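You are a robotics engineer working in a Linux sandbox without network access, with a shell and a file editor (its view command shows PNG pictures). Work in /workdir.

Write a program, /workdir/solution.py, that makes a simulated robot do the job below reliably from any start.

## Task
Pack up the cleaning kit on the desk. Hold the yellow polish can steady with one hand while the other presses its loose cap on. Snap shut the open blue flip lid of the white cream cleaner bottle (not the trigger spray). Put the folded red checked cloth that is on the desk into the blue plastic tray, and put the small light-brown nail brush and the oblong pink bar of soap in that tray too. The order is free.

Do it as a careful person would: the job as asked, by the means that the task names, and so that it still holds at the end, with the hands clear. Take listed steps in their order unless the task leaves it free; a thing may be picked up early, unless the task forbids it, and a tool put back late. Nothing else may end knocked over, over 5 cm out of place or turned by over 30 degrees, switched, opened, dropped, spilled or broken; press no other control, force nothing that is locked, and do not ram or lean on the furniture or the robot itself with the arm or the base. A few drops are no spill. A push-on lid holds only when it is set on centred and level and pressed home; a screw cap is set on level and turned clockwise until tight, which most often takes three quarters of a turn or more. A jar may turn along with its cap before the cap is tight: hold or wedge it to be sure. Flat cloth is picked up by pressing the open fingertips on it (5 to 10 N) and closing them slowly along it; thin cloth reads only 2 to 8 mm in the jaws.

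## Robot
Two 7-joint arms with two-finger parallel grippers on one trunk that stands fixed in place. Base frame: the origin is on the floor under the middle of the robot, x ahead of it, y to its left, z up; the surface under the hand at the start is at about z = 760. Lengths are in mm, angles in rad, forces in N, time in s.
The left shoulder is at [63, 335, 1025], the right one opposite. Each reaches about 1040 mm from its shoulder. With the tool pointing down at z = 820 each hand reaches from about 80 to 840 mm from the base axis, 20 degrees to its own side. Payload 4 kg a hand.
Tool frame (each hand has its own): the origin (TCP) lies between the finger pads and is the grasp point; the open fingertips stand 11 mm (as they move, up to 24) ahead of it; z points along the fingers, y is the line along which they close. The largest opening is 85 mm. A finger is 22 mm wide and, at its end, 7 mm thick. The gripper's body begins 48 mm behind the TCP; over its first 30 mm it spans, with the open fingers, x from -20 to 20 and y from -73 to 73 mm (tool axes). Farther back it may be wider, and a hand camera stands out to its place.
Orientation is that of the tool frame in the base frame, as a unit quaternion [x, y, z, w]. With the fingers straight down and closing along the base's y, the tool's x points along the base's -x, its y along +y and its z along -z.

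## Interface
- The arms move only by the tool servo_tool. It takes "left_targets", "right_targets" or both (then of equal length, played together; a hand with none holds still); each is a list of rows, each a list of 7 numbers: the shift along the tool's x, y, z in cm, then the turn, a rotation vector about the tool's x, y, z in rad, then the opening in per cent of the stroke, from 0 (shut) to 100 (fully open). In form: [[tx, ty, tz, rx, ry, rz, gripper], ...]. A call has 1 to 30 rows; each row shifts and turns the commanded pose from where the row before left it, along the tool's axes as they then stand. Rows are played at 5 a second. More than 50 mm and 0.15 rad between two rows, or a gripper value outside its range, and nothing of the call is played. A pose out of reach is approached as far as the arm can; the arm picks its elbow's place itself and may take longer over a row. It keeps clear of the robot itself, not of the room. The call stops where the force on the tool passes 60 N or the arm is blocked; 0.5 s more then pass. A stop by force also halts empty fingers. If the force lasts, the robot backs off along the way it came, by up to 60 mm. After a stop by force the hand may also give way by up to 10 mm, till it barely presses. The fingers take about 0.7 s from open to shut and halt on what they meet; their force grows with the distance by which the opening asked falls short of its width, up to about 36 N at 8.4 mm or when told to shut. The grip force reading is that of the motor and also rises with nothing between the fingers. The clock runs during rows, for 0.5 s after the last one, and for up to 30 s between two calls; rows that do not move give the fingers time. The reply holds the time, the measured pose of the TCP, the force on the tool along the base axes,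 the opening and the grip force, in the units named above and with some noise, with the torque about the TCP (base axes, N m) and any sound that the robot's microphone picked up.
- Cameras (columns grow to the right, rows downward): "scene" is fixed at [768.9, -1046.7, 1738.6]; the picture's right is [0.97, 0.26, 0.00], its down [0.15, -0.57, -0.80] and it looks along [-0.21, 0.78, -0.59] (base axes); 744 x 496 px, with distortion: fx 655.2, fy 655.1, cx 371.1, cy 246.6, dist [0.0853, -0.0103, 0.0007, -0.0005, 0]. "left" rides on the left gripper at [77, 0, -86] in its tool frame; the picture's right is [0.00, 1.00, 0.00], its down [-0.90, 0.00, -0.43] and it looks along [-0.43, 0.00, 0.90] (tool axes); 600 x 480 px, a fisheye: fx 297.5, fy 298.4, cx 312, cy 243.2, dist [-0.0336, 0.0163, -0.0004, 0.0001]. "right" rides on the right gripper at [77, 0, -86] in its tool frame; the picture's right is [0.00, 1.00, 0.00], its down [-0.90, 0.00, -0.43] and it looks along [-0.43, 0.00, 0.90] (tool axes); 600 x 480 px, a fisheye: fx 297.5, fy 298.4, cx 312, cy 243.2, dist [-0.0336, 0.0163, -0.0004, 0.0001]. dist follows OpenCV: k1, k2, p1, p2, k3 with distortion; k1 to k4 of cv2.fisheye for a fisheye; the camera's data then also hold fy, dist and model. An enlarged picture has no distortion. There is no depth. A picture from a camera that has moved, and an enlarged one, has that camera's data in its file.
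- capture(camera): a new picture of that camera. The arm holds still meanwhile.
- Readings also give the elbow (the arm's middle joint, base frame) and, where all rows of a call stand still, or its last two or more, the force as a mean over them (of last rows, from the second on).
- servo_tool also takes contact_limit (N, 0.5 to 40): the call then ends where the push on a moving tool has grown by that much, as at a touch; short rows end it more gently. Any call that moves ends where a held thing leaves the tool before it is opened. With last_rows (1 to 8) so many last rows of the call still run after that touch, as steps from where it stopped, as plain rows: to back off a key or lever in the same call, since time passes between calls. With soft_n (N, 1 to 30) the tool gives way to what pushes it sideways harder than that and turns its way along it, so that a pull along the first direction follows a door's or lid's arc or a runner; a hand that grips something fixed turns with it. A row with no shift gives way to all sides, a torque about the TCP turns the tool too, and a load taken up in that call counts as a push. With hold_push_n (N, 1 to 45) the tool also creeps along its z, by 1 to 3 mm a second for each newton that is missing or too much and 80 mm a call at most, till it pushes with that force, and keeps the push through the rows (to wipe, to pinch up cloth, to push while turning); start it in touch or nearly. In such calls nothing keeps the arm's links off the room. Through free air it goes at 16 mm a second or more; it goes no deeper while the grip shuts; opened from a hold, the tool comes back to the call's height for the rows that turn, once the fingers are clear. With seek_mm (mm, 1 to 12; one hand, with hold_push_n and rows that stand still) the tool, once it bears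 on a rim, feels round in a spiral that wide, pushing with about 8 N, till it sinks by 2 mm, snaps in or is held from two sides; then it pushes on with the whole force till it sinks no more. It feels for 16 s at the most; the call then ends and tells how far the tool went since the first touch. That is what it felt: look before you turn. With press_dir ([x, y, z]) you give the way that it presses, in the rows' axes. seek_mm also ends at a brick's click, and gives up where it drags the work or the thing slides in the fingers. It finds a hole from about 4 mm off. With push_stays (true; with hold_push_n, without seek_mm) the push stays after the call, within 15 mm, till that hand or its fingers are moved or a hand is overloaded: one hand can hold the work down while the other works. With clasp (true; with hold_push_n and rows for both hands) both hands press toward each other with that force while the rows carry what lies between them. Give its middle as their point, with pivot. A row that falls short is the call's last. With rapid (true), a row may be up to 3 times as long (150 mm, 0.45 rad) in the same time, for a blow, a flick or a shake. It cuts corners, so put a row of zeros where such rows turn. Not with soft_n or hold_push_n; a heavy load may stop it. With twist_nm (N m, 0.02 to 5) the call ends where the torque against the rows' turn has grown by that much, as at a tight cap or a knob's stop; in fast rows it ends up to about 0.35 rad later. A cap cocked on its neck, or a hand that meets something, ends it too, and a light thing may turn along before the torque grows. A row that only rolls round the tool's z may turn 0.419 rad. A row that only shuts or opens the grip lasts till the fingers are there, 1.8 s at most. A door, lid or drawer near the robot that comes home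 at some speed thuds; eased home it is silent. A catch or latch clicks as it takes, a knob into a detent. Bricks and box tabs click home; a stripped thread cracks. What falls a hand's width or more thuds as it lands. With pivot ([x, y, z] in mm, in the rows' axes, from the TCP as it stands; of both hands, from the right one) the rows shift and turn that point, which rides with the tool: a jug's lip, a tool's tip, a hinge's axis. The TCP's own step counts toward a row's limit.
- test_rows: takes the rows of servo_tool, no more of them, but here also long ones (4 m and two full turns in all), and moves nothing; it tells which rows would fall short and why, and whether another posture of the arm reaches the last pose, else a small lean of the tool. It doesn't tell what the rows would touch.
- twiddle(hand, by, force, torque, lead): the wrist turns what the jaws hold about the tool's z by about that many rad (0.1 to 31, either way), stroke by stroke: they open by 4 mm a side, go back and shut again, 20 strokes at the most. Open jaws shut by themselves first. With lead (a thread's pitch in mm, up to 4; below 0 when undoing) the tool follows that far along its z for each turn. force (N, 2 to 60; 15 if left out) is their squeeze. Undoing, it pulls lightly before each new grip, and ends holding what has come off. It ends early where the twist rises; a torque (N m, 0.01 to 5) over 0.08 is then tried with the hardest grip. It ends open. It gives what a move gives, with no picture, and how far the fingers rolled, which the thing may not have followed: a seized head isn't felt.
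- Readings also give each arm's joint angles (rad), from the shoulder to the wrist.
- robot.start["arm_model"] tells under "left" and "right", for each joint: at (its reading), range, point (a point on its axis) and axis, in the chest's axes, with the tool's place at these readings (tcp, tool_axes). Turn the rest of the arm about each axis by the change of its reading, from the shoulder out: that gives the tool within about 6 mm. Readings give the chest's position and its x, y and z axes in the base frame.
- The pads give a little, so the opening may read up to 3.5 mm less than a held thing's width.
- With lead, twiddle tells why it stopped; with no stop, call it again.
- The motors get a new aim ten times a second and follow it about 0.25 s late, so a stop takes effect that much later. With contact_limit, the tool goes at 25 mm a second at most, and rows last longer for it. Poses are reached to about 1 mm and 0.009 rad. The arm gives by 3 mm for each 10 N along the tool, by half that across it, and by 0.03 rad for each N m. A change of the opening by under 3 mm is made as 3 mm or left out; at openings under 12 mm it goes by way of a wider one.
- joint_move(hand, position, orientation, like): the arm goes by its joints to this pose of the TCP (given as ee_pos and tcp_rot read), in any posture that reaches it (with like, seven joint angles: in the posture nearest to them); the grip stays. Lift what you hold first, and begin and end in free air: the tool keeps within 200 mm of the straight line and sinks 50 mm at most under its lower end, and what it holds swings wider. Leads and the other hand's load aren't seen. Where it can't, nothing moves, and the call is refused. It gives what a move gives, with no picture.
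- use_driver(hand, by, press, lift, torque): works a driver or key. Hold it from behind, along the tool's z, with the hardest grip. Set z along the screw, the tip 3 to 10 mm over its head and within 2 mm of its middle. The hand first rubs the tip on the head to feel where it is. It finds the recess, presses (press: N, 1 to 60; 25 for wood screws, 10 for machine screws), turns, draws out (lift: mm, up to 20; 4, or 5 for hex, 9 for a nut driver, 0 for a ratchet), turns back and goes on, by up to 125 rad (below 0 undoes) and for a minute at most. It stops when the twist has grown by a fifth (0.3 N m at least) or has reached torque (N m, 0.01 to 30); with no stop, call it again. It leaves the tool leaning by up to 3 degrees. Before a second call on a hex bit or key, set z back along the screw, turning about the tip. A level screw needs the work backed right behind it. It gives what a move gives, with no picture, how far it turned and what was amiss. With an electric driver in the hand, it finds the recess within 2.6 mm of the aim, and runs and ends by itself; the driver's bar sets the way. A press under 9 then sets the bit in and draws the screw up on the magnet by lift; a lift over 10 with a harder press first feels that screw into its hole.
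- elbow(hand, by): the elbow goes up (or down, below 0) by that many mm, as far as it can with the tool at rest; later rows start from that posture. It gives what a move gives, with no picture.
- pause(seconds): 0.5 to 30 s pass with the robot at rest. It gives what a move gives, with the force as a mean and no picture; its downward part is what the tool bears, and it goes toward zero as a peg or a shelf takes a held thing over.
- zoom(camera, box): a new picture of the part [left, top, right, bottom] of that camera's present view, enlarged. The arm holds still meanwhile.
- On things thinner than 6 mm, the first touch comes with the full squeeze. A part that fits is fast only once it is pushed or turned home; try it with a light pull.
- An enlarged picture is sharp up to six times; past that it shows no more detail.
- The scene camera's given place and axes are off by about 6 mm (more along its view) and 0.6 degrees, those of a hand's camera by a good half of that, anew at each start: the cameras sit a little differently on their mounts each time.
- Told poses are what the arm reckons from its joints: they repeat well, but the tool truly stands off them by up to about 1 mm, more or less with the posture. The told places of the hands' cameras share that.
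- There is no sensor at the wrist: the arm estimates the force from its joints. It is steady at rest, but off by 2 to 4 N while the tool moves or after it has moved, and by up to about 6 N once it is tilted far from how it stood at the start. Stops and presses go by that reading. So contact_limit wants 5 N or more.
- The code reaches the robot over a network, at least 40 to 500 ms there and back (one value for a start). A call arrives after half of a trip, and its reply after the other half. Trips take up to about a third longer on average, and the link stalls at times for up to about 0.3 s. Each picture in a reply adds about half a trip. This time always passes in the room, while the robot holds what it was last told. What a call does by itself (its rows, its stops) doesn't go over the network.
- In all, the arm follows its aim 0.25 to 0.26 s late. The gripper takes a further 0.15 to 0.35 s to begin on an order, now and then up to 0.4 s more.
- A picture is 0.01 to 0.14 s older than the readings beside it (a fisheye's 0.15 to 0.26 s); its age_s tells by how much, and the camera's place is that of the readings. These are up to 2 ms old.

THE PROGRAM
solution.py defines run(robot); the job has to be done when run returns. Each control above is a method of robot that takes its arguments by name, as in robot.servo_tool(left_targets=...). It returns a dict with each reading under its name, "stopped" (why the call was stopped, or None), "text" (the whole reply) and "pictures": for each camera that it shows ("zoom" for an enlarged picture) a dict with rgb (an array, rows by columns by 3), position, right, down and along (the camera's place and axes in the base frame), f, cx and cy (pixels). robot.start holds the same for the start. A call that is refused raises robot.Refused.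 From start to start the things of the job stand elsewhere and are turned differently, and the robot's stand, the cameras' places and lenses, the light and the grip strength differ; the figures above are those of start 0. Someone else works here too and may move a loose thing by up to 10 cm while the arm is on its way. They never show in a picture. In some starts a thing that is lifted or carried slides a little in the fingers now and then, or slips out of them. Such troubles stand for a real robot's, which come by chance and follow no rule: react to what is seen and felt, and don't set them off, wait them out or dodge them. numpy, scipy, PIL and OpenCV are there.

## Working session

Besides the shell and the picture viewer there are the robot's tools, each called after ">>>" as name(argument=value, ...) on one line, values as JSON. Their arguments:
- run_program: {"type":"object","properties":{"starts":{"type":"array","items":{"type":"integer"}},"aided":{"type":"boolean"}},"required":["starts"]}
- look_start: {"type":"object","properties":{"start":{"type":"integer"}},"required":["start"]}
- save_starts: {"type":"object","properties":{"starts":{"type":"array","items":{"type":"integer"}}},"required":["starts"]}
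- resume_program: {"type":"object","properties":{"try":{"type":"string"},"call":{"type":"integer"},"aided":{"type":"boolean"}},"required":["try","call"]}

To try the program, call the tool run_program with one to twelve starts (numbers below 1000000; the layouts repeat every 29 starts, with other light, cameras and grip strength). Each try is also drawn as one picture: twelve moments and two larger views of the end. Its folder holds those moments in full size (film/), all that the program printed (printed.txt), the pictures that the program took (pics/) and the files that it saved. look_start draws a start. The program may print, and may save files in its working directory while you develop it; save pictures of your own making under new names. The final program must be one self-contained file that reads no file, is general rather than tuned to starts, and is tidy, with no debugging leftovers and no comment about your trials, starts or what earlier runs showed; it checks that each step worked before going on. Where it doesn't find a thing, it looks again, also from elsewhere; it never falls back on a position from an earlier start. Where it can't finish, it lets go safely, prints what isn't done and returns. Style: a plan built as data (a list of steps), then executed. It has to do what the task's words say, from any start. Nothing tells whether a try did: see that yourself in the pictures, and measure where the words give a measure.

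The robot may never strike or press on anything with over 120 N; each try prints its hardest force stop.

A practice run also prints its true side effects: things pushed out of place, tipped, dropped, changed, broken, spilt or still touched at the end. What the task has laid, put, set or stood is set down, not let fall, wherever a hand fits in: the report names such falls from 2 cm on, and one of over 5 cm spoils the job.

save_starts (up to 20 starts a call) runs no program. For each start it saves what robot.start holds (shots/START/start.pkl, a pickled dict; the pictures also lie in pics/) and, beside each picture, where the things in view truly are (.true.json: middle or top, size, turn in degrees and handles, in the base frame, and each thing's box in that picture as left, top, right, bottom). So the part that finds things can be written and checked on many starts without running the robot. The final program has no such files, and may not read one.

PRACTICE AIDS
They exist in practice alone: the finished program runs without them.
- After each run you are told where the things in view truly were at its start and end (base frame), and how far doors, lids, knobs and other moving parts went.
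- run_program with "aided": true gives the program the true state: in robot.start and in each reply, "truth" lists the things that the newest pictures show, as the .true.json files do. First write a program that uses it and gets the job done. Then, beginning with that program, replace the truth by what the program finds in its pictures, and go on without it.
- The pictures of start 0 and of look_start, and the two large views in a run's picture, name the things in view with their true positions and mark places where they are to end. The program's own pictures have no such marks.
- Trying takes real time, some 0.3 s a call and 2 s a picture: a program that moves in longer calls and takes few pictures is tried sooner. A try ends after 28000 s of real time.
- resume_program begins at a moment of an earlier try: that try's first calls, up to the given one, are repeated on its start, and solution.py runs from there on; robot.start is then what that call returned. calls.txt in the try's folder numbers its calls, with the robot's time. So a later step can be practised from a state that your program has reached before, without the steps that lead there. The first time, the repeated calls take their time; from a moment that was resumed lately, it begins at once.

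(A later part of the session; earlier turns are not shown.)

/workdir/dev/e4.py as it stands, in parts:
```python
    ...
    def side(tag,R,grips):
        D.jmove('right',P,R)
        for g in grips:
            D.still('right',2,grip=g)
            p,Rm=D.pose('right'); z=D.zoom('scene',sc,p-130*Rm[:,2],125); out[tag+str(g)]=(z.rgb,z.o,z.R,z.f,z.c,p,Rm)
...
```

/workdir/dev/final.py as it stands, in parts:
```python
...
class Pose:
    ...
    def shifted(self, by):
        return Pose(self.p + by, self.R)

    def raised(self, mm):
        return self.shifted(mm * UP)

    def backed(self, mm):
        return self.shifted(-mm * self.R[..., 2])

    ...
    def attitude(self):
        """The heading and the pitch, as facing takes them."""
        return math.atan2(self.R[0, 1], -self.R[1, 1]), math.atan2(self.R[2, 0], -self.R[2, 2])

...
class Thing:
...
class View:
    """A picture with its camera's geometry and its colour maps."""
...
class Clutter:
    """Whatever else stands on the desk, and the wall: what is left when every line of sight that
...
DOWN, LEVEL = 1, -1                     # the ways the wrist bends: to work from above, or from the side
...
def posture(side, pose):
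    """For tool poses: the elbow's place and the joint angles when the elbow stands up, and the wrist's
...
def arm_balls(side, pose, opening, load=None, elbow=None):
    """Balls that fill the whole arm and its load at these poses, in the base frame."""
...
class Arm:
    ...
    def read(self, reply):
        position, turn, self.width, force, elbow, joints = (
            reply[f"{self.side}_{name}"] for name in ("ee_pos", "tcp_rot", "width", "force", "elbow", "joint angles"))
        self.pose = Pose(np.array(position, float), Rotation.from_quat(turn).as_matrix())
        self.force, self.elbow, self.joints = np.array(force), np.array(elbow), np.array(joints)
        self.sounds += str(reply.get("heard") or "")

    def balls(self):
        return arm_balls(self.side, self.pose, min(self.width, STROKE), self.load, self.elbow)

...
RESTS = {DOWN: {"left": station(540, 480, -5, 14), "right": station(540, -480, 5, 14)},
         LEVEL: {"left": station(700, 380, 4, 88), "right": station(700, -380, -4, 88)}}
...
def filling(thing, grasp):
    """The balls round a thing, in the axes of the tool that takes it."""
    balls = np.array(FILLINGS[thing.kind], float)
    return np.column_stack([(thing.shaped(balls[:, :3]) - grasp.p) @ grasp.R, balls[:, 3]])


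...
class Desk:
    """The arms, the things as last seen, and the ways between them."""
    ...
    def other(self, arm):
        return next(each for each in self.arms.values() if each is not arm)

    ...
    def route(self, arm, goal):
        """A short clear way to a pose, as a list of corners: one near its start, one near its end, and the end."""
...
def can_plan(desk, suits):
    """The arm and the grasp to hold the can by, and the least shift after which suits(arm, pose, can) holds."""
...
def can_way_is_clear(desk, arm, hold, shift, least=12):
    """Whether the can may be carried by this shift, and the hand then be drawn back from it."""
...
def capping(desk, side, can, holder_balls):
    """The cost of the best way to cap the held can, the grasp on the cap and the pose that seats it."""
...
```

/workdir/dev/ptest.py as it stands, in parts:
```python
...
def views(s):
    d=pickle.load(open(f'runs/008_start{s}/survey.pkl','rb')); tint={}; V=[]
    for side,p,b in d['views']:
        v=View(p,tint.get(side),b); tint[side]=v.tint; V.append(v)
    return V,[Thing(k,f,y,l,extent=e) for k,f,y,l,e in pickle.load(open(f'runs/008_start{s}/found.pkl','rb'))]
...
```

>>> run_program(starts=[59,61,63,64,65,66], aided=true)

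```text
start 59: the program ran to its end; ended at 377 s after 174 calls; force stops 0; side effects: none; picture: runs/022_start59/film.png
truly, at the start (base frame, mm): furniture polish can middle [797.0, 71.0, 857.0], turned -53.0 degrees; cream cleaner flip lid middle [620.0, -280.0, 987.0], turned to 80.0 degrees (shut 0.0, open 150.0); checked cloth middle [518.0, 227.0, 765.0], its own corners [[615.0, 131.0, 761.0], [603.0, 131.0, 768.0], [618.0, 173.0, 766.0], [614.0, 148.0, 764.0]], 25% lying open; blue plastic tray middle [577.0, -97.0, 790.0], turned -97.0 degrees; nail brush middle [783.0, 158.0, 777.0], turned -20.0 degrees; bar of soap middle [792.0, 360.0, 775.0], turned 75.0 degrees; cream cleaner middle [620.0, -300.0, 863.0], turned 0.0 degrees
truly, at the end (base frame, mm): furniture polish can middle [797.0, 71.0, 857.0], turned -53.0 degrees; cream cleaner flip lid middle [620.0, -300.0, 970.0], turned to -0.0 degrees (shut 0.0, open 150.0); checked cloth middle [527.0, -84.0, 780.0], its own corners [[485.0, -147.0, 765.0], [483.0, -142.0, 767.0], [459.0, -146.0, 769.0], [458.0, -149.0, 766.0]], 18% lying open; blue plastic tray middle [577.0, -97.0, 790.0], turned -97.0 degrees; nail brush middle [626.0, -151.0, 781.0], turned -112.0 degrees; bar of soap middle [659.0, -61.0, 779.0], turned -67.0 degrees; cream cleaner middle [620.0, -300.0, 863.0], turned 0.0 degrees
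truly, parts that move: cream cleaner flip lid turns from 0 (shut) to 150 (open) degrees: 80 at the start, -0 to 80 on the way, -0 at the end; spray bottle trigger turns from 0 (shut) to 20 (open) degrees: -0 at the start, -0 to -0 on the way, -0 at the end
#89 the left hand was stopped: r5 the held thing left the tool
All done.

start 61: the program ran to its end; ended at 281 s after 137 calls; force stops 0; side effects: none; picture: runs/022_start61/film.png
truly, at the start (base frame, mm): furniture polish can middle [834.0, -109.0, 857.0], turned -45.0 degrees; cream cleaner flip lid middle [570.0, -330.0, 987.0], turned to 80.0 degrees (shut 0.0, open 150.0); checked cloth middle [468.0, 177.0, 765.0], its own corners [[565.0, 81.0, 761.0], [553.0, 81.0, 768.0], [568.0, 123.0, 766.0], [564.0, 98.0, 764.0]], 25% lying open; blue plastic tray middle [472.0, -110.0, 790.0], turned 178.0 degrees; nail brush middle [727.0, 93.0, 777.0], turned -64.0 degrees; bar of soap middle [839.0, 127.0, 775.0], turned 17.0 degrees; cream cleaner middle [570.0, -350.0, 863.0], turned 0.0 degrees
truly, at the end (base frame, mm): furniture polish can middle [834.0, -109.0, 857.0], turned -46.0 degrees; cream cleaner flip lid middle [570.0, -350.0, 970.0], turned to -0.0 degrees (shut 0.0, open 150.0); checked cloth middle [471.0, -56.0, 781.0], its own corners [[572.0, -51.0, 769.0], [521.0, -94.0, 765.0], [545.0, -116.0, 771.0], [542.0, -127.0, 766.0]], 17% lying open; blue plastic tray middle [472.0, -110.0, 790.0], turned 178.0 degrees; nail brush middle [423.0, -161.0, 781.0], turned -1.0 degrees; bar of soap middle [521.0, -188.0, 779.0], turned -46.0 degrees; cream cleaner middle [570.0, -350.0, 863.0], turned 0.0 degrees; spray bottle trigger middle [894.0, 244.0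, 985.0], turned to -0.0 degrees (shut 0.0, open 20.0)
truly, parts that move: cream cleaner flip lid turns from 0 (shut) to 150 (open) degrees: 80 at the start, -0 to 80 on the way, -0 at the end; spray bottle trigger turns from 0 (shut) to 20 (open) degrees: -0 at the start, -0 to -0 on the way, -0 at the end
#82 the brush is not quite where it was
All done.

start 63: the program ran to its end; ended at 313 s after 146 calls; force stops 0; side effects: none; picture: runs/022_start63/film.png
truly, at the start (base frame, mm): furniture polish can middle [924.0, 212.0, 857.0], turned 145.0 degrees; cream cleaner flip lid middle [670.0, -230.0, 987.0], turned to 80.0 degrees (shut 0.0, open 150.0); checked cloth middle [568.0, 277.0, 765.0], its own corners [[665.0, 181.0, 761.0], [653.0, 181.0, 768.0], [668.0, 223.0, 766.0], [664.0, 198.0, 764.0]], 25% lying open; blue plastic tray middle [567.0, -35.0, 790.0], turned 96.0 degrees; nail brush middle [788.0, 29.0, 777.0], turned 76.0 degrees; bar of soap middle [843.0, 371.0, 775.0], turned 13.0 degrees
truly, at the end (base frame, mm): furniture polish can middle [925.0, 211.0, 857.0], turned 145.0 degrees; cream cleaner flip lid middle [670.0, -250.0, 970.0], turned to 0.0 degrees (shut 0.0, open 150.0); checked cloth middle [515.0, -37.0, 779.0], its own corners [[537.0, -128.0, 774.0], [476.0, -89.0, 765.0], [454.0, -109.0, 773.0], [457.0, -111.0, 765.0]], 17% lying open; blue plastic tray middle [567.0, -35.0, 790.0], turned 96.0 degrees; nail brush middle [637.0, 25.0, 781.0], turned 66.0 degrees; bar of soap middle [650.0, -79.0, 779.0], turned -52.0 degrees; cream cleaner middle [670.0, -250.0, 863.0], turned 0.0 degrees
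truly, parts that move: cream cleaner flip lid turns from 0 (shut) to 150 (open) degrees: 80 at the start, 0 to 80 on the way, 0 at the end; spray bottle trigger turns from 0 (shut) to 20 (open) degrees: -0 at the start, -0 to -0 on the way, -0 at the end
#58 the soap is not quite where it was
All done.

start 64: the program ran to its end; ended at 296 s after 137 calls; force stops 0; side effects: none; picture: runs/022_start64/film.png
truly, at the start (base frame, mm): furniture polish can middle [690.0, 168.0, 857.0], turned 40.0 degrees; cream cleaner flip lid middle [620.0, -280.0, 987.0], turned to 80.0 degrees (shut 0.0, open 150.0); checked cloth middle [518.0, 227.0, 765.0], its own corners [[615.0, 131.0, 761.0], [603.0, 131.0, 768.0], [618.0, 173.0, 766.0], [614.0, 148.0, 764.0]], 25% lying open; blue plastic tray middle [487.0, -38.0, 790.0], turned -2.0 degrees; nail brush middle [847.0, 98.0, 777.0], turned -38.0 degrees; bar of soap middle [709.0, 49.0, 775.0], turned -22.0 degrees; cream cleaner middle [620.0, -300.0, 863.0], turned 0.0 degrees
truly, at the end (base frame, mm): furniture polish can middle [690.0, 168.0, 857.0], turned 40.0 degrees; cream cleaner flip lid middle [620.0, -300.0, 970.0], turned to -0.0 degrees (shut 0.0, open 150.0); checked cloth middle [486.0, 9.0, 782.0], its own corners [[541.0, -3.0, 765.0], [541.0, -14.0, 765.0], [558.0, -52.0, 765.0], [531.0, -56.0, 765.0]], 14% lying open; blue plastic tray middle [487.0, -38.0, 790.0], turned -2.0 degrees; nail brush middle [423.0, -112.0, 781.0], turned -138.0 degrees; bar of soap middle [520.0, -121.0, 779.0], turned -61.0 degrees; cream cleaner middle [620.0, -300.0, 863.0], turned 0.0 degrees; lid middle [690.0, 168.0, 950.0], turned 15.0 degrees
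truly, parts that move: cream cleaner flip lid turns from 0 (shut) to 150 (open) degrees: 80 at the start, 0 to 80 on the way, -0 at the end; spray bottle trigger turns from 0 (shut) to 20 (open) degrees: -0 at the start, -0 to -0 on the way, -0 at the end
#82 the brush is not quite where it was
All done.

start 65: the program ran to its end; ended at 310 s after 131 calls; force stops 0; side effects: none; picture: runs/022_start65/film.png
truly, at the start (base frame, mm): furniture polish can middle [780.0, 29.0, 857.0], turned 167.0 degrees; cream cleaner flip lid middle [620.0, -280.0, 987.0], turned to 80.0 degrees (shut 0.0, open 150.0); checked cloth middle [518.0, 227.0, 765.0], its own corners [[615.0, 131.0, 761.0], [603.0, 131.0, 768.0], [618.0, 173.0, 766.0], [614.0, 148.0, 764.0]], 25% lying open; blue plastic tray middle [442.0, -87.0, 790.0], turned 177.0 degrees; nail brush middle [775.0, 178.0, 777.0], turned -149.0 degrees; bar of soap middle [836.0, 302.0, 775.0], turned 58.0 degrees
truly, at the end (base frame, mm): furniture polish can middle [780.0, 28.0, 857.0], turned 167.0 degrees; cream cleaner flip lid middle [620.0, -300.0, 970.0], turned to -0.0 degrees (shut 0.0, open 150.0); checked cloth middle [443.0, -36.0, 780.0], its own corners [[526.0, -65.0, 765.0], [520.0, -104.0, 766.0], [536.0, -72.0, 772.0], [527.0, -98.0, 765.0]], 17% lying open; blue plastic tray middle [442.0, -87.0, 790.0], turned 177.0 degrees; nail brush middle [395.0, -161.0, 781.0], turned 132.0 degrees; bar of soap middle [489.0, -155.0, 779.0], turned -32.0 degrees; cream cleaner middle [620.0, -300.0, 863.0], turned 0.0 degrees
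truly, parts that move: cream cleaner flip lid turns from 0 (shut) to 150 (open) degrees: 80 at the start, -0 to 80 on the way, -0 at the end; spray bottle trigger turns from 0 (shut) to 20 (open) degrees: -0 at the start, -0 to -0 on the way, -0 at the end
All done.

start 66: the program ran to its end; ended at 330 s after 151 calls; force stops 0; side effects: none; picture: runs/022_start66/film.png
truly, at the start (base frame, mm): furniture polish can middle [732.0, -226.0, 857.0], turned -81.0 degrees; cream cleaner flip lid middle [570.0, -280.0, 987.0], turned to 80.0 degrees (shut 0.0, open 150.0); checked cloth middle [468.0, 227.0, 765.0], its own corners [[565.0, 131.0, 761.0], [553.0, 131.0, 768.0], [568.0, 173.0, 766.0], [564.0, 148.0, 764.0]], 25% lying open; blue plastic tray middle [503.0, -97.0, 790.0], turned -7.0 degrees; nail brush middle [756.0, 148.0, 777.0], turned 93.0 degrees; bar of soap middle [782.0, 266.0, 775.0], turned 15.0 degrees; cream cleaner middle [570.0, -300.0, 863.0], turned 0.0 degrees
truly, at the end (base frame, mm): furniture polish can middle [754.0, -262.0, 857.0], turned -82.0 degrees; cream cleaner flip lid middle [570.0, -300.0, 970.0], turned to -0.0 degrees (shut 0.0, open 150.0); checked cloth middle [505.0, -47.0, 781.0], its own corners [[571.0, -80.0, 765.0], [568.0, -78.0, 767.0], [570.0, -116.0, 772.0], [573.0, -117.0, 766.0]], 16% lying open; blue plastic tray middle [503.0, -97.0, 790.0], turned -7.0 degrees; nail brush middle [443.0, -169.0, 781.0], turned 38.0 degrees; bar of soap middle [545.0, -171.0, 779.0], turned -36.0 degrees; cream cleaner middle [570.0, -300.0, 863.0], turned 0.0 degrees; lid middle [754.0, -262.0, 950.0], turned 45.0 degrees; spray bottle trigger middle [894.0, 294.0, 985.0],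 turned to -0.0 degrees (shut 0.0, open 20.0); tumbler middle [770.0, -630.0, 806.0], turned 0.0 degrees
truly, parts that move: cream cleaner flip lid turns from 0 (shut) to 150 (open) degrees: 80 at the start, -0 to 80 on the way, -0 at the end; spray bottle trigger turns from 0 (shut) to 20 (open) degrees: -0 at the start, -0 to -0 on the way, -0 at the end
#80 the brush is not quite where it was
#103 the can can't be held where it is needed
All done.
```

```bash
cd /workdir && for s in 59 61 63 64 65 66; do echo "--- $s"; grep "NEAR\|TROUBLE\|JUMP\|NONE" runs/022_start$s/log.txt | cut -c1-150; done; grep -n -A200 "carry_out press the cap" runs/022_start66/log.txt | grep -v "see#\|edge" | cut -c1-170 | head -80
```

```text
--- 59
   JUMP#41-42 checked cloth [518,227,764] [522,226,771] None None None
TROUBLE the left hand was stopped: r5 the held thing left the tool
   JUMP#168-169 lid [707,70,950] [797,71,956] 3.0 3.0 0
   NEAR#169 l can -38 ball9
--- 61
   JUMP#39-40 checked cloth [468,177,764] [471,178,771] None None None
   JUMP#80-81 nail brush [727,93,777] [634,114,777] -64.0 -62.0 0
TROUBLE the brush is not quite where it was
--- 63
   JUMP#39-40 checked cloth [568,277,764] [571,277,770] None None None
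   JUMP#56-57 bar of soap [843,371,775] [888,290,775] 13.0 14.0 0
TROUBLE the soap is not quite where it was
   NEAR#86 r tray 8 ball19
   NEAR#87 r tray 8 ball19
   JUMP#139-140 lid [752,111,950] [926,212,956] 1.0 1.0 0
   NEAR#140 l can -39 ball8
   JUMP#140-141 lid [926,212,956] [926,211,950] 1.0 1.0 0
--- 64
   JUMP#38-39 checked cloth [518,227,764] [520,231,771] None None None
   JUMP#80-81 nail brush [847,98,777] [891,157,777] -38.0 -36.0 0
TROUBLE the brush is not quite where it was
--- 65
   JUMP#38-39 checked cloth [518,227,764] [522,223,770] None None None
--- 66
   JUMP#38-39 checked cloth [468,227,764] [471,227,771] None None None
   JUMP#76-77 nail brush [756,148,777] [771,102,777] 93.0 94.0 0
   JUMP#77-78 nail brush [771,102,777] [773,95,777] 94.0 94.0 0
   JUMP#78-79 nail brush [773,95,777] [780,74,777] 94.0 94.0 0
TROUBLE the brush is not quite where it was
TROUBLE the can can't be held where it is needed
   NEAR#123 l can -49 ball22
   NEAR#124 l can -22 ball27
   NEAR#141 r arm 7 ball26
   NEAR#142 r arm 7 ball26
   JUMP#144-145 lid [802,-348,950] [751,-261,950] 45.0 45.0 0
   JUMP#145-146 lid [751,-261,950] [753,-261,956] 45.0 45.0 0
   JUMP#146-147 lid [753,-261,956] [753,-262,950] 45.0 45.0 0
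109:== carry_out press the cap on the can cpu23
110-TROUBLE the can can't be held where it is needed
111-== let_go left cpu24
112-== let_go right cpu24
113:== carry_out press the cap on the can cpu24
114-#104 t212 l 17 [539.8,479.4,1133.7] [-5,14] F[2,-0,-2] w85.2 J[0.3,1.3,-0.2,1.4,0.6]   
115-#105 t214 r 5 [440.4,-340.2,1129.5] [5,36] F[0,-4,0] w85.2 J[-0.3,2,-0.4,0.8,0.5]   
116-#106 t216 r swing [439.7,-340.4,1130.2] [5,36] F[2,-3,0] w85.2 J[-0,2,-0.2,0.8,0.3]   
117-#108 t220 l 11 [439,120.3,1128.4] [-5,36] F[2,0,-0] w85.2 J[-0.4,1.8,0.5,0.9,-0.9]   
118-#110 t224 l 8 [640.4,298.3,1131.8] [-0,28] F[2,0,2] w85.2 J[-0.1,1.3,0.1,1,-0.1]   
119-#112 t227 r 9 [640.3,-140.2,1131.6] [5,28] F[0,-3,-1] w85.2 J[-0.3,1.2,0.3,1.1,-0.5]   
127-#114 t237 r 11 [540.3,-478.1,1127.7] [5,14] F[-2,-2,-0] w85.2 J[-0.2,1.3,-0,1.3,0.4]   
128-#115 t240 l 6 [539.8,480.1,1130.3] [-5,14] F[0,-0,1] w85.2 J[0,1.3,-0.1,1.4,0.5]   
129-#116 t248 l swing [699.5,380.4,1130] [4,88] F[6,-2,2] w85.2 J[-0,2.2,0,-1,-0]   
130-#117 t253 l 17 [636.8,-150.1,887.7] [-40,85] F[4,-0,4] w85.2 J[-0.2,1.8,0.1,-1.3,0.2]   
133-#119 t256 l 13 14 [686.3,-188,883.4] [-40,85] F[4,0,2] w85.2 J[-0.2,1.6,0,-1.1,0.2]   
136-#121 t260 l 12 14 [731.5,-225.9,877.9] [-40,85] F[2,0,0] w85.2 J[-0.2,1.4,0,-0.9,0.2]   
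137-#122 t262 l 2 [731.3,-225.2,878.9] [-40,85] F[3,0,1] w56.4 J[-0.2,1.4,0,-0.9,0.2]   
138-#123 t266 l 16 [801,-345.4,879.2] [-40,84] F[2,-1,-0] w56.4 J[-0.2,0.6,-0.1,-0.4,0.3]   [can [-21,-0,3] t1]
139-   NEAR#123 l can -49 ball22
140-#124 t267 l 1 [800.3,-345.3,879.4] [-40,84] F[3,-1,-2] w56.4 J[-0.2,0.6,-0.1,-0.4,0.3]   [can [-21,0,3] t1]
141-   NEAR#124 l can -22 ball27
142-#125 t269 l 4 6 [801.3,-346.5,879.1] [-40,85] F[3,-1,-0] w56.4 J[-0.2,0.6,-0.1,-0.4,0.3]   [can [-21,0,3] t0]
143-#126 t273 r 18 [726.2,-100.8,873.1] [-60,31] F[-1,-1,2] w85.2 J[0,0.6,0.5,1.4,-1.7]   
145-#128 t276 r 10 14 [741.2,-119.5,830.9] [-60,31] F[-0,-2,-0] w85.2 J[0,0.6,0.5,1.3,-1.7]   
147-#130 t279 r 9 14 [751.9,-138.7,793.8] [-60,31] F[0,-1,-1] w85.2 J[0,0.7,0.5,1.3,-1.7]   
148-#131 t281 r 2 [751.8,-138.4,794.1] [-60,31] F[-0,-1,-1] w52.8 J[0,0.7,0.5,1.3,-1.7]   
149-#132 t282 r 3 [751.6,-138.7,839.1] [-60,31] F[-1,-2,-1] w52.8 J[0,0.6,0.5,1.3,-1.7]   [cap [-3,0,8] t0]
150-#133 t287 r 17 [799.5,-345.1,1013.3] [-15,31] F[-1,-3,-1] w52.8 J[-0.3,1,0.5,0.9,-0.6]   [cap [-4,1,7] t0]
151-#134 t289 r 3 [799.5,-345.5,994.5] [-15,31] F[-0,-3,-0] w55.6 J[-0.3,1.1,0.5,0.8,-0.6]   [cap [-3,0,7] t1]
154-#136 t290 r 1 [801.1,-347.1,994.5] [-15,31] F[-1,-3,-0] w56.4 J[-0.3,1.1,0.5,0.8,-0.6]   [cap [-3,-0,7] t1]
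157-#138 t294 r 16 6 [801.3,-346.6,958.5] [-15,32] F[-0,-3,-0] w56.4 J[-0.3,1.2,0.5,0.7,-0.6] STOP r16 touch  [cap [-3,0,7] t1]
158-#139 t296 r 6 12 [801.8,-346.8,958] [-15,32] F[-2,-3,11] w56.4 J[-0.3,1.2,0.5,0.7,-0.6]   [cap [-3,0,6] t1]
159-#140 t297 r 6 20 [801.7,-347.5,956.9] [-15,32] F[-5,-4,20] w56.4 J[-0.2,1.2,0.5,0.7,-0.6]  HEARD snap [cap [-2,0,7] t0]
160-#141 t299 r 2 [800.1,-346.7,936.2] [-15,31] F[-0,-2,-1] w85.2 J[-0.2,1.2,0.5,0.7,-0.6]   [cap [9,1,-11] t0]
161-   NEAR#141 r arm 7 ball26
162-#142 t302 r 7 [801.1,-347.1,1013.6] [-15,32] F[-1,-2,-0] w85.2 J[-0.3,1,0.5,0.9,-0.5]   
163-   NEAR#142 r arm 7 ball26
164-#143 t305 r 10 [539.7,-480.2,1129.7] [5,14] F[1,-1,-1] w85.2 J[-0.6,1.3,0.1,1.3,0.3]   
165-#144 t307 r swing [540.3,-480.2,1129.3] [5,14] F[0,-1,2] w85.2 J[-0,1.3,-0.1,1.4,0.5]   
166-   JUMP#144-145 lid [802,-348,950] [751,-261,950] 45.0 45.0 0
167-#145 t311 l 11 [750.9,-260.5,879.6] [-40,85] F[3,0,-0] w56.4 J[-0.2,1.2,0,-0.8,0.2]   [can [-21,-0,3] t0]
168-   JUMP#145-146 lid [751,-261,950] [753,-261,956] 45.0 45.0 0
169-#146 t312 l 1 [752.3,-260.5,885.8] [-40,85] F[5,-0,0] w56.4 J[-0.2,1.2,0,-0.8,0.2]   [can [-22,0,3] t0]
170-   JUMP#146-147 lid [753,-261,956] [753,-262,950] 45.0 45.0 0
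171-#147 t314 l 6 6 [752.8,-261.3,878.8] [-40,85] F[6,-1,3] w56.4 J[-0.2,1.2,0,-0.8,0.2] STOP r6 touch  [can [-21,-0,3] t0]
172-#148 t315 l 2 [751.7,-261.1,879.3] [-40,85] F[5,-1,2] w85.2 J[-0.2,1.2,0,-0.8,0.2]   [can [-22,-1,4] t0]
173-#149 t317 l 8 [660.7,-184.1,889.1] [-40,85] F[5,-2,0] w85.2 J[-0.2,1.7,0,-1.1,0.2]   
174-== park left cpu35
175-#150 t322 l 19 [699.4,380.4,1130.4] [4,88] F[4,-2,1] w85.2 J[0,2.2,0,-1,-0]   
176-#151 t330 l swing [539.8,479.6,1130.3] [-5,14] F[1,-0,1] w85.2 J[-0,1.3,-0.1,1.4,0.5]   
177-== park right cpu36
```

View /workdir/runs/022_start66/film.png

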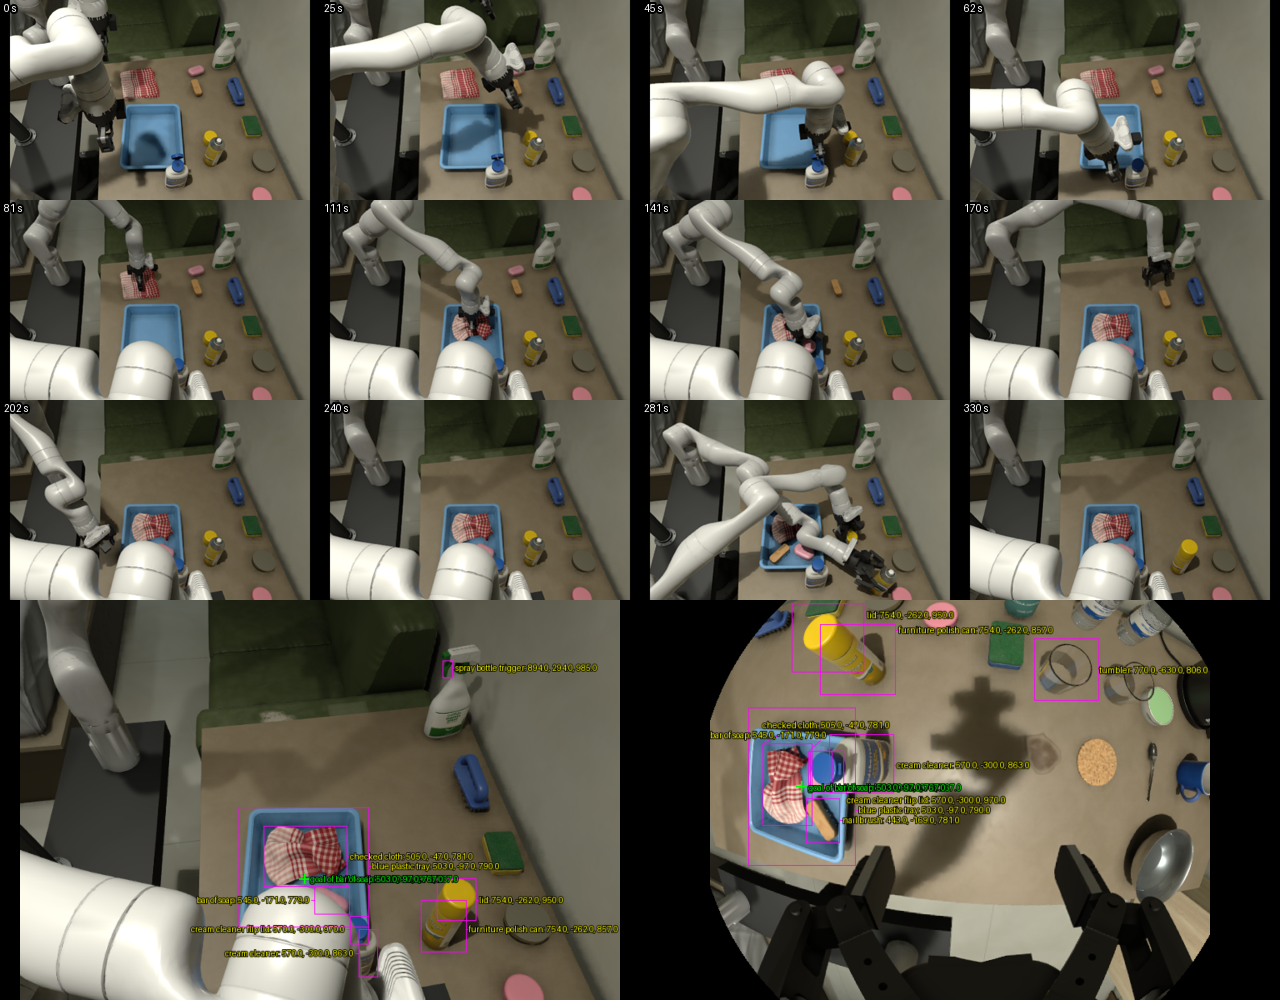

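```bash
cd /workdir && cat dev/ptest.py dev/pt2.py dev/pt3.py; ls runs | tr '\n' ' '
```

```text
import sys,time,pickle; sys.path.insert(0,'.')
exec(open('dev/final.py').read())
from tab import truth
NAMES=dict(can='furniture polish can',cap='lid',bottle='cream cleaner',cloth='checked cloth',tray='blue plastic tray',brush='nail brush',soap='bar of soap')
def views(s):
    d=pickle.load(open(f'runs/008_start{s}/survey.pkl','rb')); tint={}; V=[]
    for side,p,b in d['views']:
        v=View(p,tint.get(side),b); tint[side]=v.tint; V.append(v)
    return V,[Thing(k,f,y,l,extent=e) for k,f,y,l,e in pickle.load(open(f'runs/008_start{s}/found.pkl','rb'))]
CL={}
class Fake:
    def __init__(s): s.start=pickle.load(open('shots/0/start.pkl','rb'))
def setpose(arm,pose):
    arm.pose=pose; arm.elbow,arm.joints,_=posture(arm.side,pose)
def world(s):
    import copy
    T=truth(s); desk=Desk(Fake())
    if not CL: V,th=views(16); CL['c']=Clutter(V,th)
    b=np.array(T['cream cleaner flip lid']['pivot'],float)*[1,1,0]+[0,-20,760]
    c=copy.copy(CL['c']); c.XS=(c.XS[0]+b[0]-570,0); c.YS=(c.YS[0]+b[1]+300,0); desk.clutter=c
    for k,n in NAMES.items():
        if k=='bottle': desk.things[k]=Thing(k,b,rad(90),rad(80))
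        elif k=='cap': desk.things[k]=Thing(k,b+[180,160,0])
        else: desk.things[k]=Thing(k,np.array([*T[n]['centre'][:2],760.]),rad(T[n].get('yaw',0)+(90 if k=='tray' else 0)))
    for a in desk.arms.values(): setpose(a,RESTS[DOWN][a.side])
    return desk
def att(p,side):
    h,pi=p.attitude(); return f"{side[0]} h{np.degrees(wrapped(h-bearing(side,p.p))):.0f} p{np.degrees(pi):.0f}"
def go(desk,arm,goal):
    if posture(arm.side,goal)[1][5]<0<arm.joints[5]: setpose(arm,RESTS[LEVEL][arm.side])
    t=time.process_time()
    try: r=desk.route(arm,goal); w=[arm.pose,*r]; g=min(desk.clearance(arm_balls(arm.side,a.toward(b,40),min(arm.width,85),arm.load),other=desk.other(arm).balls()).min() for a,b in zip(w,w[1:])); out=f'(g{g:.0f},z{max(q.p[2] for q in r):.0f},{time.process_time()-t:.0f}s)' if g<15 or time.process_time()-t>2 else ''
    except Trouble: out=' NOROUTE'
    setpose(arm,goal); return out
#MAIN
for s in [int(a) for a in sys.argv[1:]] or range(20):
    desk=world(s); t0=time.process_time(); line=f'{s}:'
    cl=desk.things.pop('cloth'); g=Pose(cl.foot+34*UP,facing(0.,0.)); c,p,laid=berth(desk,'left',replace(cl,extent=GATHERED),g,50); desk.things['cloth']=laid
    line+=f' cloth {c:.1f} {desk.things["tray"].local(laid.foot)[:2].round()}'
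    for k in('soap','brush'):
        th=desk.things[k]; c,arm,g=bar_grasp(desk,th); c2,a2,g2=bar_grasp(desk,th,('can',))
        line+=f' | {k} {c:.1f}/{c2:.1f}'
        if c>c2+3: arm,g=a2,g2; line+=' SHIFT'
        if arm is None: continue
        line+=' '+att(g,arm.side)+f' sk{np.degrees(wrapped(g.attitude()[0]-th.yaw,np.pi)):.0f} b{np.degrees(np.arcsin(g.R[2,1])):.0f}'+go(desk,arm,g.backed(90))
        th=replace(th,yaw=g.attitude()[0]); del desk.things[k]; setpose(arm,g.raised(45)); arm.load=filling(th,g); arm.width=th.size[1]
        c,p,laid=berth(desk,arm.side,th,g,th.size[1]+14); line+=f' >{c:.1f} {desk.things["tray"].local(laid.foot)[:2].round()}'+go(desk,arm,p.raised(75)); desk.things[k]=laid; arm.load=None
        line+=go(desk,arm,RESTS[DOWN][arm.side])
    t1=time.process_time()
    try:
        holder,hold,shift=can_plan(desk, lambda arm, pose, can: capping(desk, desk.other(arm).side, can, arm_balls(arm.side, pose, 57))[0])
        line+=f' | hold {att(hold,holder.side)} {shift[:2].round()}'+go(desk,holder,hold.backed(120)); setpose(holder,hold.shifted(shift)); holder.width=57
        can=desk.things['can']=replace(desk.things['can'],foot=desk.things['can'].foot+shift); cp=desk.other(holder)
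        c,g,seat=capping(desk,cp.side,can,holder.balls()); line+=f' cap {c:.1f} {att(g,cp.side)}'+go(desk,cp,g.backed(90))
        cp.load=filling(desk.things.pop('cap'),g); cp.width=52; setpose(cp,g.raised(45)); line+=' '+att(seat,cp.side)+go(desk,cp,seat.raised(55))
    except Trouble as e: line+=' | '+str(e)
    print(line,f't{t1-t0:.0f}+{time.process_time()-t1:.0f}',flush=True)
src=open('dev/ptest.py').read()
exec(src.split("\n#MAIN")[0])
def go(desk,arm,goal):
    if posture(arm.side,goal)[1][5]<0<arm.joints[5]: setpose(arm,RESTS[LEVEL][arm.side])
    try: r=desk.route(arm,goal); out=''
    except Trouble:
        out=' NOROUTE'; print('from',arm.pose.p.round(),np.degrees(arm.pose.attitude()).round(),posture(arm.side,arm.pose)[1].round(2),posture(arm.side,arm.pose)[2].round(),'to',goal.p.round(),np.degrees(goal.attitude()).round(),posture(arm.side,goal)[1].round(2),posture(arm.side,goal)[2].round(),'can',desk.things['can'].foot.round(),'other',desk.other(arm).pose.p.round())
    setpose(arm,goal); return out
exec(src.split("\n#MAIN")[1])
exec(open('dev/ptest.py').read().split('\n#MAIN')[0])
rng=np.random.default_rng(int(sys.argv[1]))
for i in range(12):
    s=int(rng.integers(20)); desk=world(s)
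    for k in('cloth','soap','brush'): desk.things.pop(k)
    while True:
        p=(desk.things['can'].foot+desk.things['cap'].foot)/2+np.r_[rng.normal(0,100,2),0]
        if desk.clearance(np.array([[[*p[:2],790,29]]]),('cap',))[0]>0 and desk.clutter.edge_distance(p[None])[0]>30: break
    gap=desk.clearance(np.array([[[*p[:2],790,29]]]),('cap',))[0]
    yaw=rng.uniform(0,np.pi); desk.things['cap']=Thing('cap',p,yaw,tipped=1); line=f'{s} {p[:2].round()} gap{gap:.0f} axis{np.degrees(yaw)-90:.0f}:'; t0=time.process_time(); closed=None
    try:
        for j in range(3):
            arm,g,goal=cap_turn(desk,closed); line+=f' [{att(g,arm.side)}>{att(goal,arm.side)} {goal.p[:2].round()}]'
            h,pi=goal.attitude(); closed=h+np.pi*(pi<g.attitude()[1]) if j==1 else None
            desk.things['cap']=Thing('cap',goal.p-30*UP,h+np.pi/2,tipped=int(j==1))
        t1=time.process_time()
        holder,hold,shift=can_plan(desk, lambda arm, pose, can: capping(desk, desk.other(arm).side, can, arm_balls(arm.side, pose, 57))[0]); line+=f' hold {holder.side[0]} {shift[:2].round()} {t1-t0:.0f}s'
    except Trouble as e: line+=' '+str(e)
    print(line,flush=True)
002_start0 003_start0 004_start0 005_start0 006_start0 007_start1 007_start10 007_start12 007_start13 007_start2 007_start3 007_start4 007_start5 007_start6 007_start8 008_start1 008_start11 008_start12 008_start14 008_start15 008_start16 008_start2 008_start3 008_start7 008_start9 009_start0 010_start0 010_start2 010_start3 011_start0 011_start1 011_start3 011_start4 012_start10 012_start11 012_start12 012_start5 012_start6 012_start7 012_start8 012_start9 013_start1 013_start11 013_start13 013_start14 013_start15 013_start16 013_start17 013_start18 013_start19 013_start4 013_start8 014_start19 014_start30 014_start33 014_start36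 014_start40 015_start19 015_start30 015_start33 015_start36 015_start40 016_start29 016_start31 016_start32 016_start34 016_start35 016_start37 017_start36 018_start30 018_start38 018_start39 018_start40 018_start41 018_start43 019_start38 019_start39 019_start40 019_start42 019_start44 019_start45 020_start38 020_start40 020_start46 020_start47 020_start48 020_start58 021_start59 021_start60 021_start61 021_start62 022_start59 022_start61 022_start63 022_start64 022_start65 022_start66 # notes (dev only)
```

```bash
cd /workdir && cat > dev/pw.py <<'EOF'
# offline worlds from logged runs
import sys,time,pickle,glob,re,copy,os
exec(open(os.environ.get('SRC','dev/final.py')).read())
class Fake:
    def __init__(s): s.start=pickle.load(open('shots/0/start.pkl','rb'))
def setpose(arm,pose):
    arm.pose=pose; arm.elbow,arm.joints,_=posture(arm.side,pose)
RUNS={}
for p in sorted(glob.glob('runs/0[12]*_start*/views.pkl')):
    m=re.search(r'(\d+)_start(\d+)',p)
    if int(m[1])>=13 : RUNS.setdefault(int(m[2])%29,[]).append(p)
def mkview(v):
    pic=dict(v['picture'],rgb=cv2.imdecode(v['jpg'],1)); return View(pic,v['tint'],v['balls'],v.get('shift',0.))
def load(L):
    f=f'/tmp/world{L}.pkl'
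    if os.path.exists(f): return pickle.load(open(f,'rb'))
    for p in RUNS[L][::-1]:
        V=pickle.load(open(p,'rb'))
        if len(V)>5 and len(V[4]['things'])==7: break
    things={k:Thing(k,t[0],t[1],t[2],t[4] if len(t)>4 else 0,t[3]) for k,t in V[4]['things'].items()}
    c=Clutter([mkview(v) for v in V[:4]],things.values())
    w=({k:(t.foot,t.yaw,t.lid,t.tipped,t.extent) for k,t in things.items()},c.__dict__); pickle.dump(w,open(f,'wb')); return w
def world(L,rng=None,sd=2):
    th,cd=load(L); desk=Desk(Fake()); desk.clutter=Clutter.__new__(Clutter); desk.clutter.__dict__=cd
    for k,t in th.items(): desk.things[k]=Thing(k,t[0]+(np.r_[rng.normal(0,sd,2),0] if rng else 0),*t[1:])
    for a in desk.arms.values(): setpose(a,RESTS[DOWN][a.side])
    desk.unsure=set()
    return desk
def att(p,side):
    h,pi=p.attitude(); return f"{side[0]} h{np.degrees(h):.0f} p{np.degrees(pi):.0f}"
def go(desk,arm,goal):
    if posture(arm.side,goal)[1][5]<0<arm.joints[5]: setpose(arm,RESTS[LEVEL][arm.side])
    try: r=desk.route(arm,goal); out=''
    except Trouble: out=' NOROUTE'
    setpose(arm,goal); return out
EOF
cat > dev/pt4.py <<'EOF'
exec(open('dev/pw.py').read())
rng=np.random.default_rng(0)
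for L in [int(a) for a in sys.argv[2:]] or range(20):
  for rep in range(int(sys.argv[1])):
    desk=world(L,rng); t0=time.process_time()
    for k in('cloth','soap','brush'): desk.things.pop(k)
    can=desk.things['can']; line=f"{L}: can{can.foot[:2].round()} cap{(desk.things['cap'].foot-can.foot)[:2].round()} bot{(desk.things['bottle'].foot-can.foot)[:2].round()}"
    try:
        holder,hold,shift=can_plan(desk, lambda arm, pose, can: capping(desk, desk.other(arm).side, can, arm_balls(arm.side, pose, 57))[0])
        line+=f' | hold {att(hold,holder.side)} {shift[:2].round()} far{posture(holder.side,hold.shifted(shift))[2]:.0f}'+go(desk,holder,hold.backed(120)); setpose(holder,hold.shifted(shift)); holder.width=57
        can=desk.things['can']=replace(can,foot=can.foot+shift); cp=desk.other(holder)
        c,g,seat=capping(desk,cp.side,can,holder.balls()); line+=f' cap {c:.1f} {att(g,cp.side)}'+go(desk,cp,g.backed(90))
        cp.load=filling(desk.things.pop('cap'),g); cp.width=52; setpose(cp,g.raised(45)); line+=' '+att(seat,cp.side)+go(desk,cp,seat.raised(55))
        if shift.any(): line+=' left%.0f'%np.linalg.norm(shift+next(e for e in np.linspace(-shift,0,8) if can_way_is_clear(desk,holder,holder.pose,e,3)))
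    except Trouble as e: line+=' | '+str(e)
    print(line,f't{time.process_time()-t0:.0f}',flush=True)
EOF
python3 dev/pt4.py 2
```

```text
0: can[ 683. -108.] cap[ 70. -82.] bot[-114. -241.] | hold l h-59 p85 [0. 0.] far511 cap 1.2 r h75 p22 r h75 p22 t1
0: can[ 680. -109.] cap[ 70. -81.] bot[-109. -238.] | hold l h-59 p85 [0. 0.] far509 cap 1.2 r h75 p22 r h75 p22 t1
1: can[799.  73.] cap[   2. -212.] bot[-177. -371.] | hold l h-7 p85 [-90.   0.] far424 cap 1.1 r h0 p22 r h15 p22 left0 t3
1: can[803.  74.] cap[   1. -214.] bot[-178. -369.] | hold l h-7 p85 [-90.   0.] far427 cap 1.2 r h0 p22 r h15 p22 left0 t3
2: can[772.  28.] cap[ -22. -115.] bot[-202. -278.] | hold l h-59 p85 [0. 0.] far567 cap 4.9 r h15 p31 r h60 p31 t2
2: can[771.  28.] cap[ -17. -115.] bot[-196. -278.] | hold l h-59 p85 [0. 0.] far566 cap 3.9 r h15 p31 r h60 p31 t1
3: can[ 831. -111.] cap[-82. -77.] bot[-265. -236.] | hold l h-42 p85 [0. 0.] far603 cap 3.5 r h60 p31 r h-15 p31 t1
3: can[ 831. -116.] cap[-82. -74.] bot[-264. -237.] | hold l h-42 p85 [0. 0.] far605 cap 3.7 r h60 p31 r h-15 p31 t1
4: can[799. 112.] cap[ -47. -253.] bot[-226. -410.] | hold r h-5 p85 [0. 0.] far650 cap 2.7 l h-60 p31 l h-30 p31 t1
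4: can[797. 113.] cap[ -46. -254.] bot[-229. -411.] | hold r h-5 p85 [0. 0.] far648 cap 2.5 l h-60 p31 l h-30 p31 t2
5: can[926. 214.] cap[ -77. -302.] bot[-255. -464.] | hold l h-8 p85 [-173. -100.] far441 cap 3.1 r h15 p31 r h15 p31 left0 t2
5: can[925. 210.] cap[ -76. -299.] bot[-258. -464.] | hold l h-8 p85 [-173. -100.] far442 cap 2.9 r h15 p31 r h15 p31 left0 t2
6: can[695. 170.] cap[ 108. -309.] bot[ -74. -469.] | hold l h10 p85 [0. 0.] far411 cap 2.8 r h15 p31 r h30 p31 t2
6: can[693. 168.] cap[ 107. -306.] bot[ -75. -465.] | hold l h9 p85 [0. 0.] far410 cap 2.7 r h15 p31 r h30 p31 t2
7: can[779.  26.] cap[  20. -167.] bot[-162. -328.] | hold l h-11 p85 [0. 0.] far498 cap 1.9 r h15 p31 r h15 p31 t2
7: can[782.  31.] cap[  17. -173.] bot[-164. -331.] | hold l h-11 p85 [0. 0.] far499 cap 2.1 r h15 p31 r h15 p31 t2
8: can[ 729. -225.] cap[21. 84.] bot[-162.  -77.] | hold l h-40 p85 [  70. -121.] far705 cap 4.8 r h-60 p22 r h-15 p22 left40 t2
8: can[ 724. -230.] cap[27. 89.] bot[-154.  -71.] | the can can't be held where it is needed t1
9: can[866. -52.] cap[ -65. -136.] bot[-249. -298.] | hold l h-61 p85 [0. 0.] far678 cap 4.9 r h-30 p39 r h45 p39 t3
9: can[863. -50.] cap[ -66. -141.] bot[-239. -298.] | hold l h-61 p85 [0. 0.] far675 cap 4.9 r h-30 p39 r h45 p39 t3
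10: can[ 910. -142.] cap[-111.  -48.] bot[-297. -207.] | hold l h-29 p85 [-121.   70.] far538 cap 1.6 r h45 p22 r h0 p22 left0 t2
10: can[ 907. -140.] cap[-109.  -48.] bot[-291. -207.] | hold l h-29 p85 [-121.   70.] far535 cap 1.6 r h45 p22 r h0 p22 left0 t2
11: can[749.  25.] cap[   2. -166.] bot[-176. -328.] | hold l h-12 p85 [0. 0.] far472 cap 1.3 r h15 p22 r h15 p22 t1
11: can[746.  25.] cap[   7. -165.] bot[-176. -326.] | hold l h-12 p85 [0. 0.] far470 cap 1.2 r h15 p22 r h15 p22 t1
12: can[712. 241.] cap[  41. -333.] bot[-144. -490.] | hold r h53 p85 [0. 0.] far581 cap 1.0 l h-30 p22 l h30 p22 t1
12: can[708. 247.] cap[  42. -338.] bot[-135. -497.] | hold r h54 p85 [0. 0.] far583 cap 0.9 l h-30 p22 l h30 p22 t1
13: can[737. 273.] cap[  64. -365.] bot[-118. -522.] | hold r h54 p85 [0. 0.] far621 cap 2.1 l h-45 p31 l h-75 p31 t1
13: can[739. 277.] cap[  60. -371.] bot[-120. -528.] | hold r h54 p85 [0. 0.] far625 cap 2.1 l h-45 p31 l h-75 p31 t1
14: can[ 890. -119.] cap[-85. -20.] bot[-266. -183.] | hold l h-17 p85 [-45.  78.] far578 cap 4.0 r h60 p31 r h15 p31 left0 t2
14: can[ 888. -116.] cap[-85. -23.] bot[-267. -182.] | hold l h-16 p85 [-45.  78.] far575 cap 3.7 r h60 p31 r h15 p31 left0 t2
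15: can[ 895. -127.] cap[-90. -14.] bot[-269. -174.] | hold l h-17 p85 [-70. 121.] far544 cap 3.8 r h60 p31 r h15 p31 left0 t2
15: can[ 898. -128.] cap[-97. -10.] bot[-276. -174.] | hold l h-17 p85 [-70. 121.] far547 cap 3.8 r h60 p31 r h15 p31 left0 t2
16: can[850. -74.] cap[-100.  -66.] bot[-281. -226.] | hold l h-39 p85 [-121.   70.] far467 cap 1.4 r h30 p22 r h-15 p22 left0 t3
16: can[847. -72.] cap[-96. -68.] bot[-281. -229.] | hold l h-27 p85 [0. 0.] far587 cap 5.4 r h45 p31 r h0 p31 t3
17: can[811. 121.] cap[ -67. -259.] bot[-239. -417.] | hold r h7 p85 [0. 0.] far619 cap 2.4 l h-60 p31 l h-15 p31 t2
17: can[810. 122.] cap[ -58. -262.] bot[-237. -425.] | hold r h7 p85 [0. 0.] far619 cap 2.9 l h-60 p31 l h-15 p31 t2
18: can[774. -64.] cap[  30. -125.] bot[-152. -287.] | hold l h-29 p85 [0. 0.] far522 cap 1.3 r h45 p22 r h0 p22 t1
18: can[769. -65.] cap[  36. -127.] bot[-149. -285.] | hold l h-29 p85 [0. 0.] far517 cap 1.2 r h45 p22 r h0 p22 t1
19: can[849. 132.] cap[ -44. -273.] bot[-230. -432.] | hold l h-14 p85 [-121.  -70.] far433 cap 1.4 r h15 p22 r h15 p22 left0 t4
19: can[850. 129.] cap[ -44. -269.] bot[-226. -430.] | hold r h18 p85 [0. 0.] far627 cap 6.8 l h-45 p39 l h-15 p39 t4
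```

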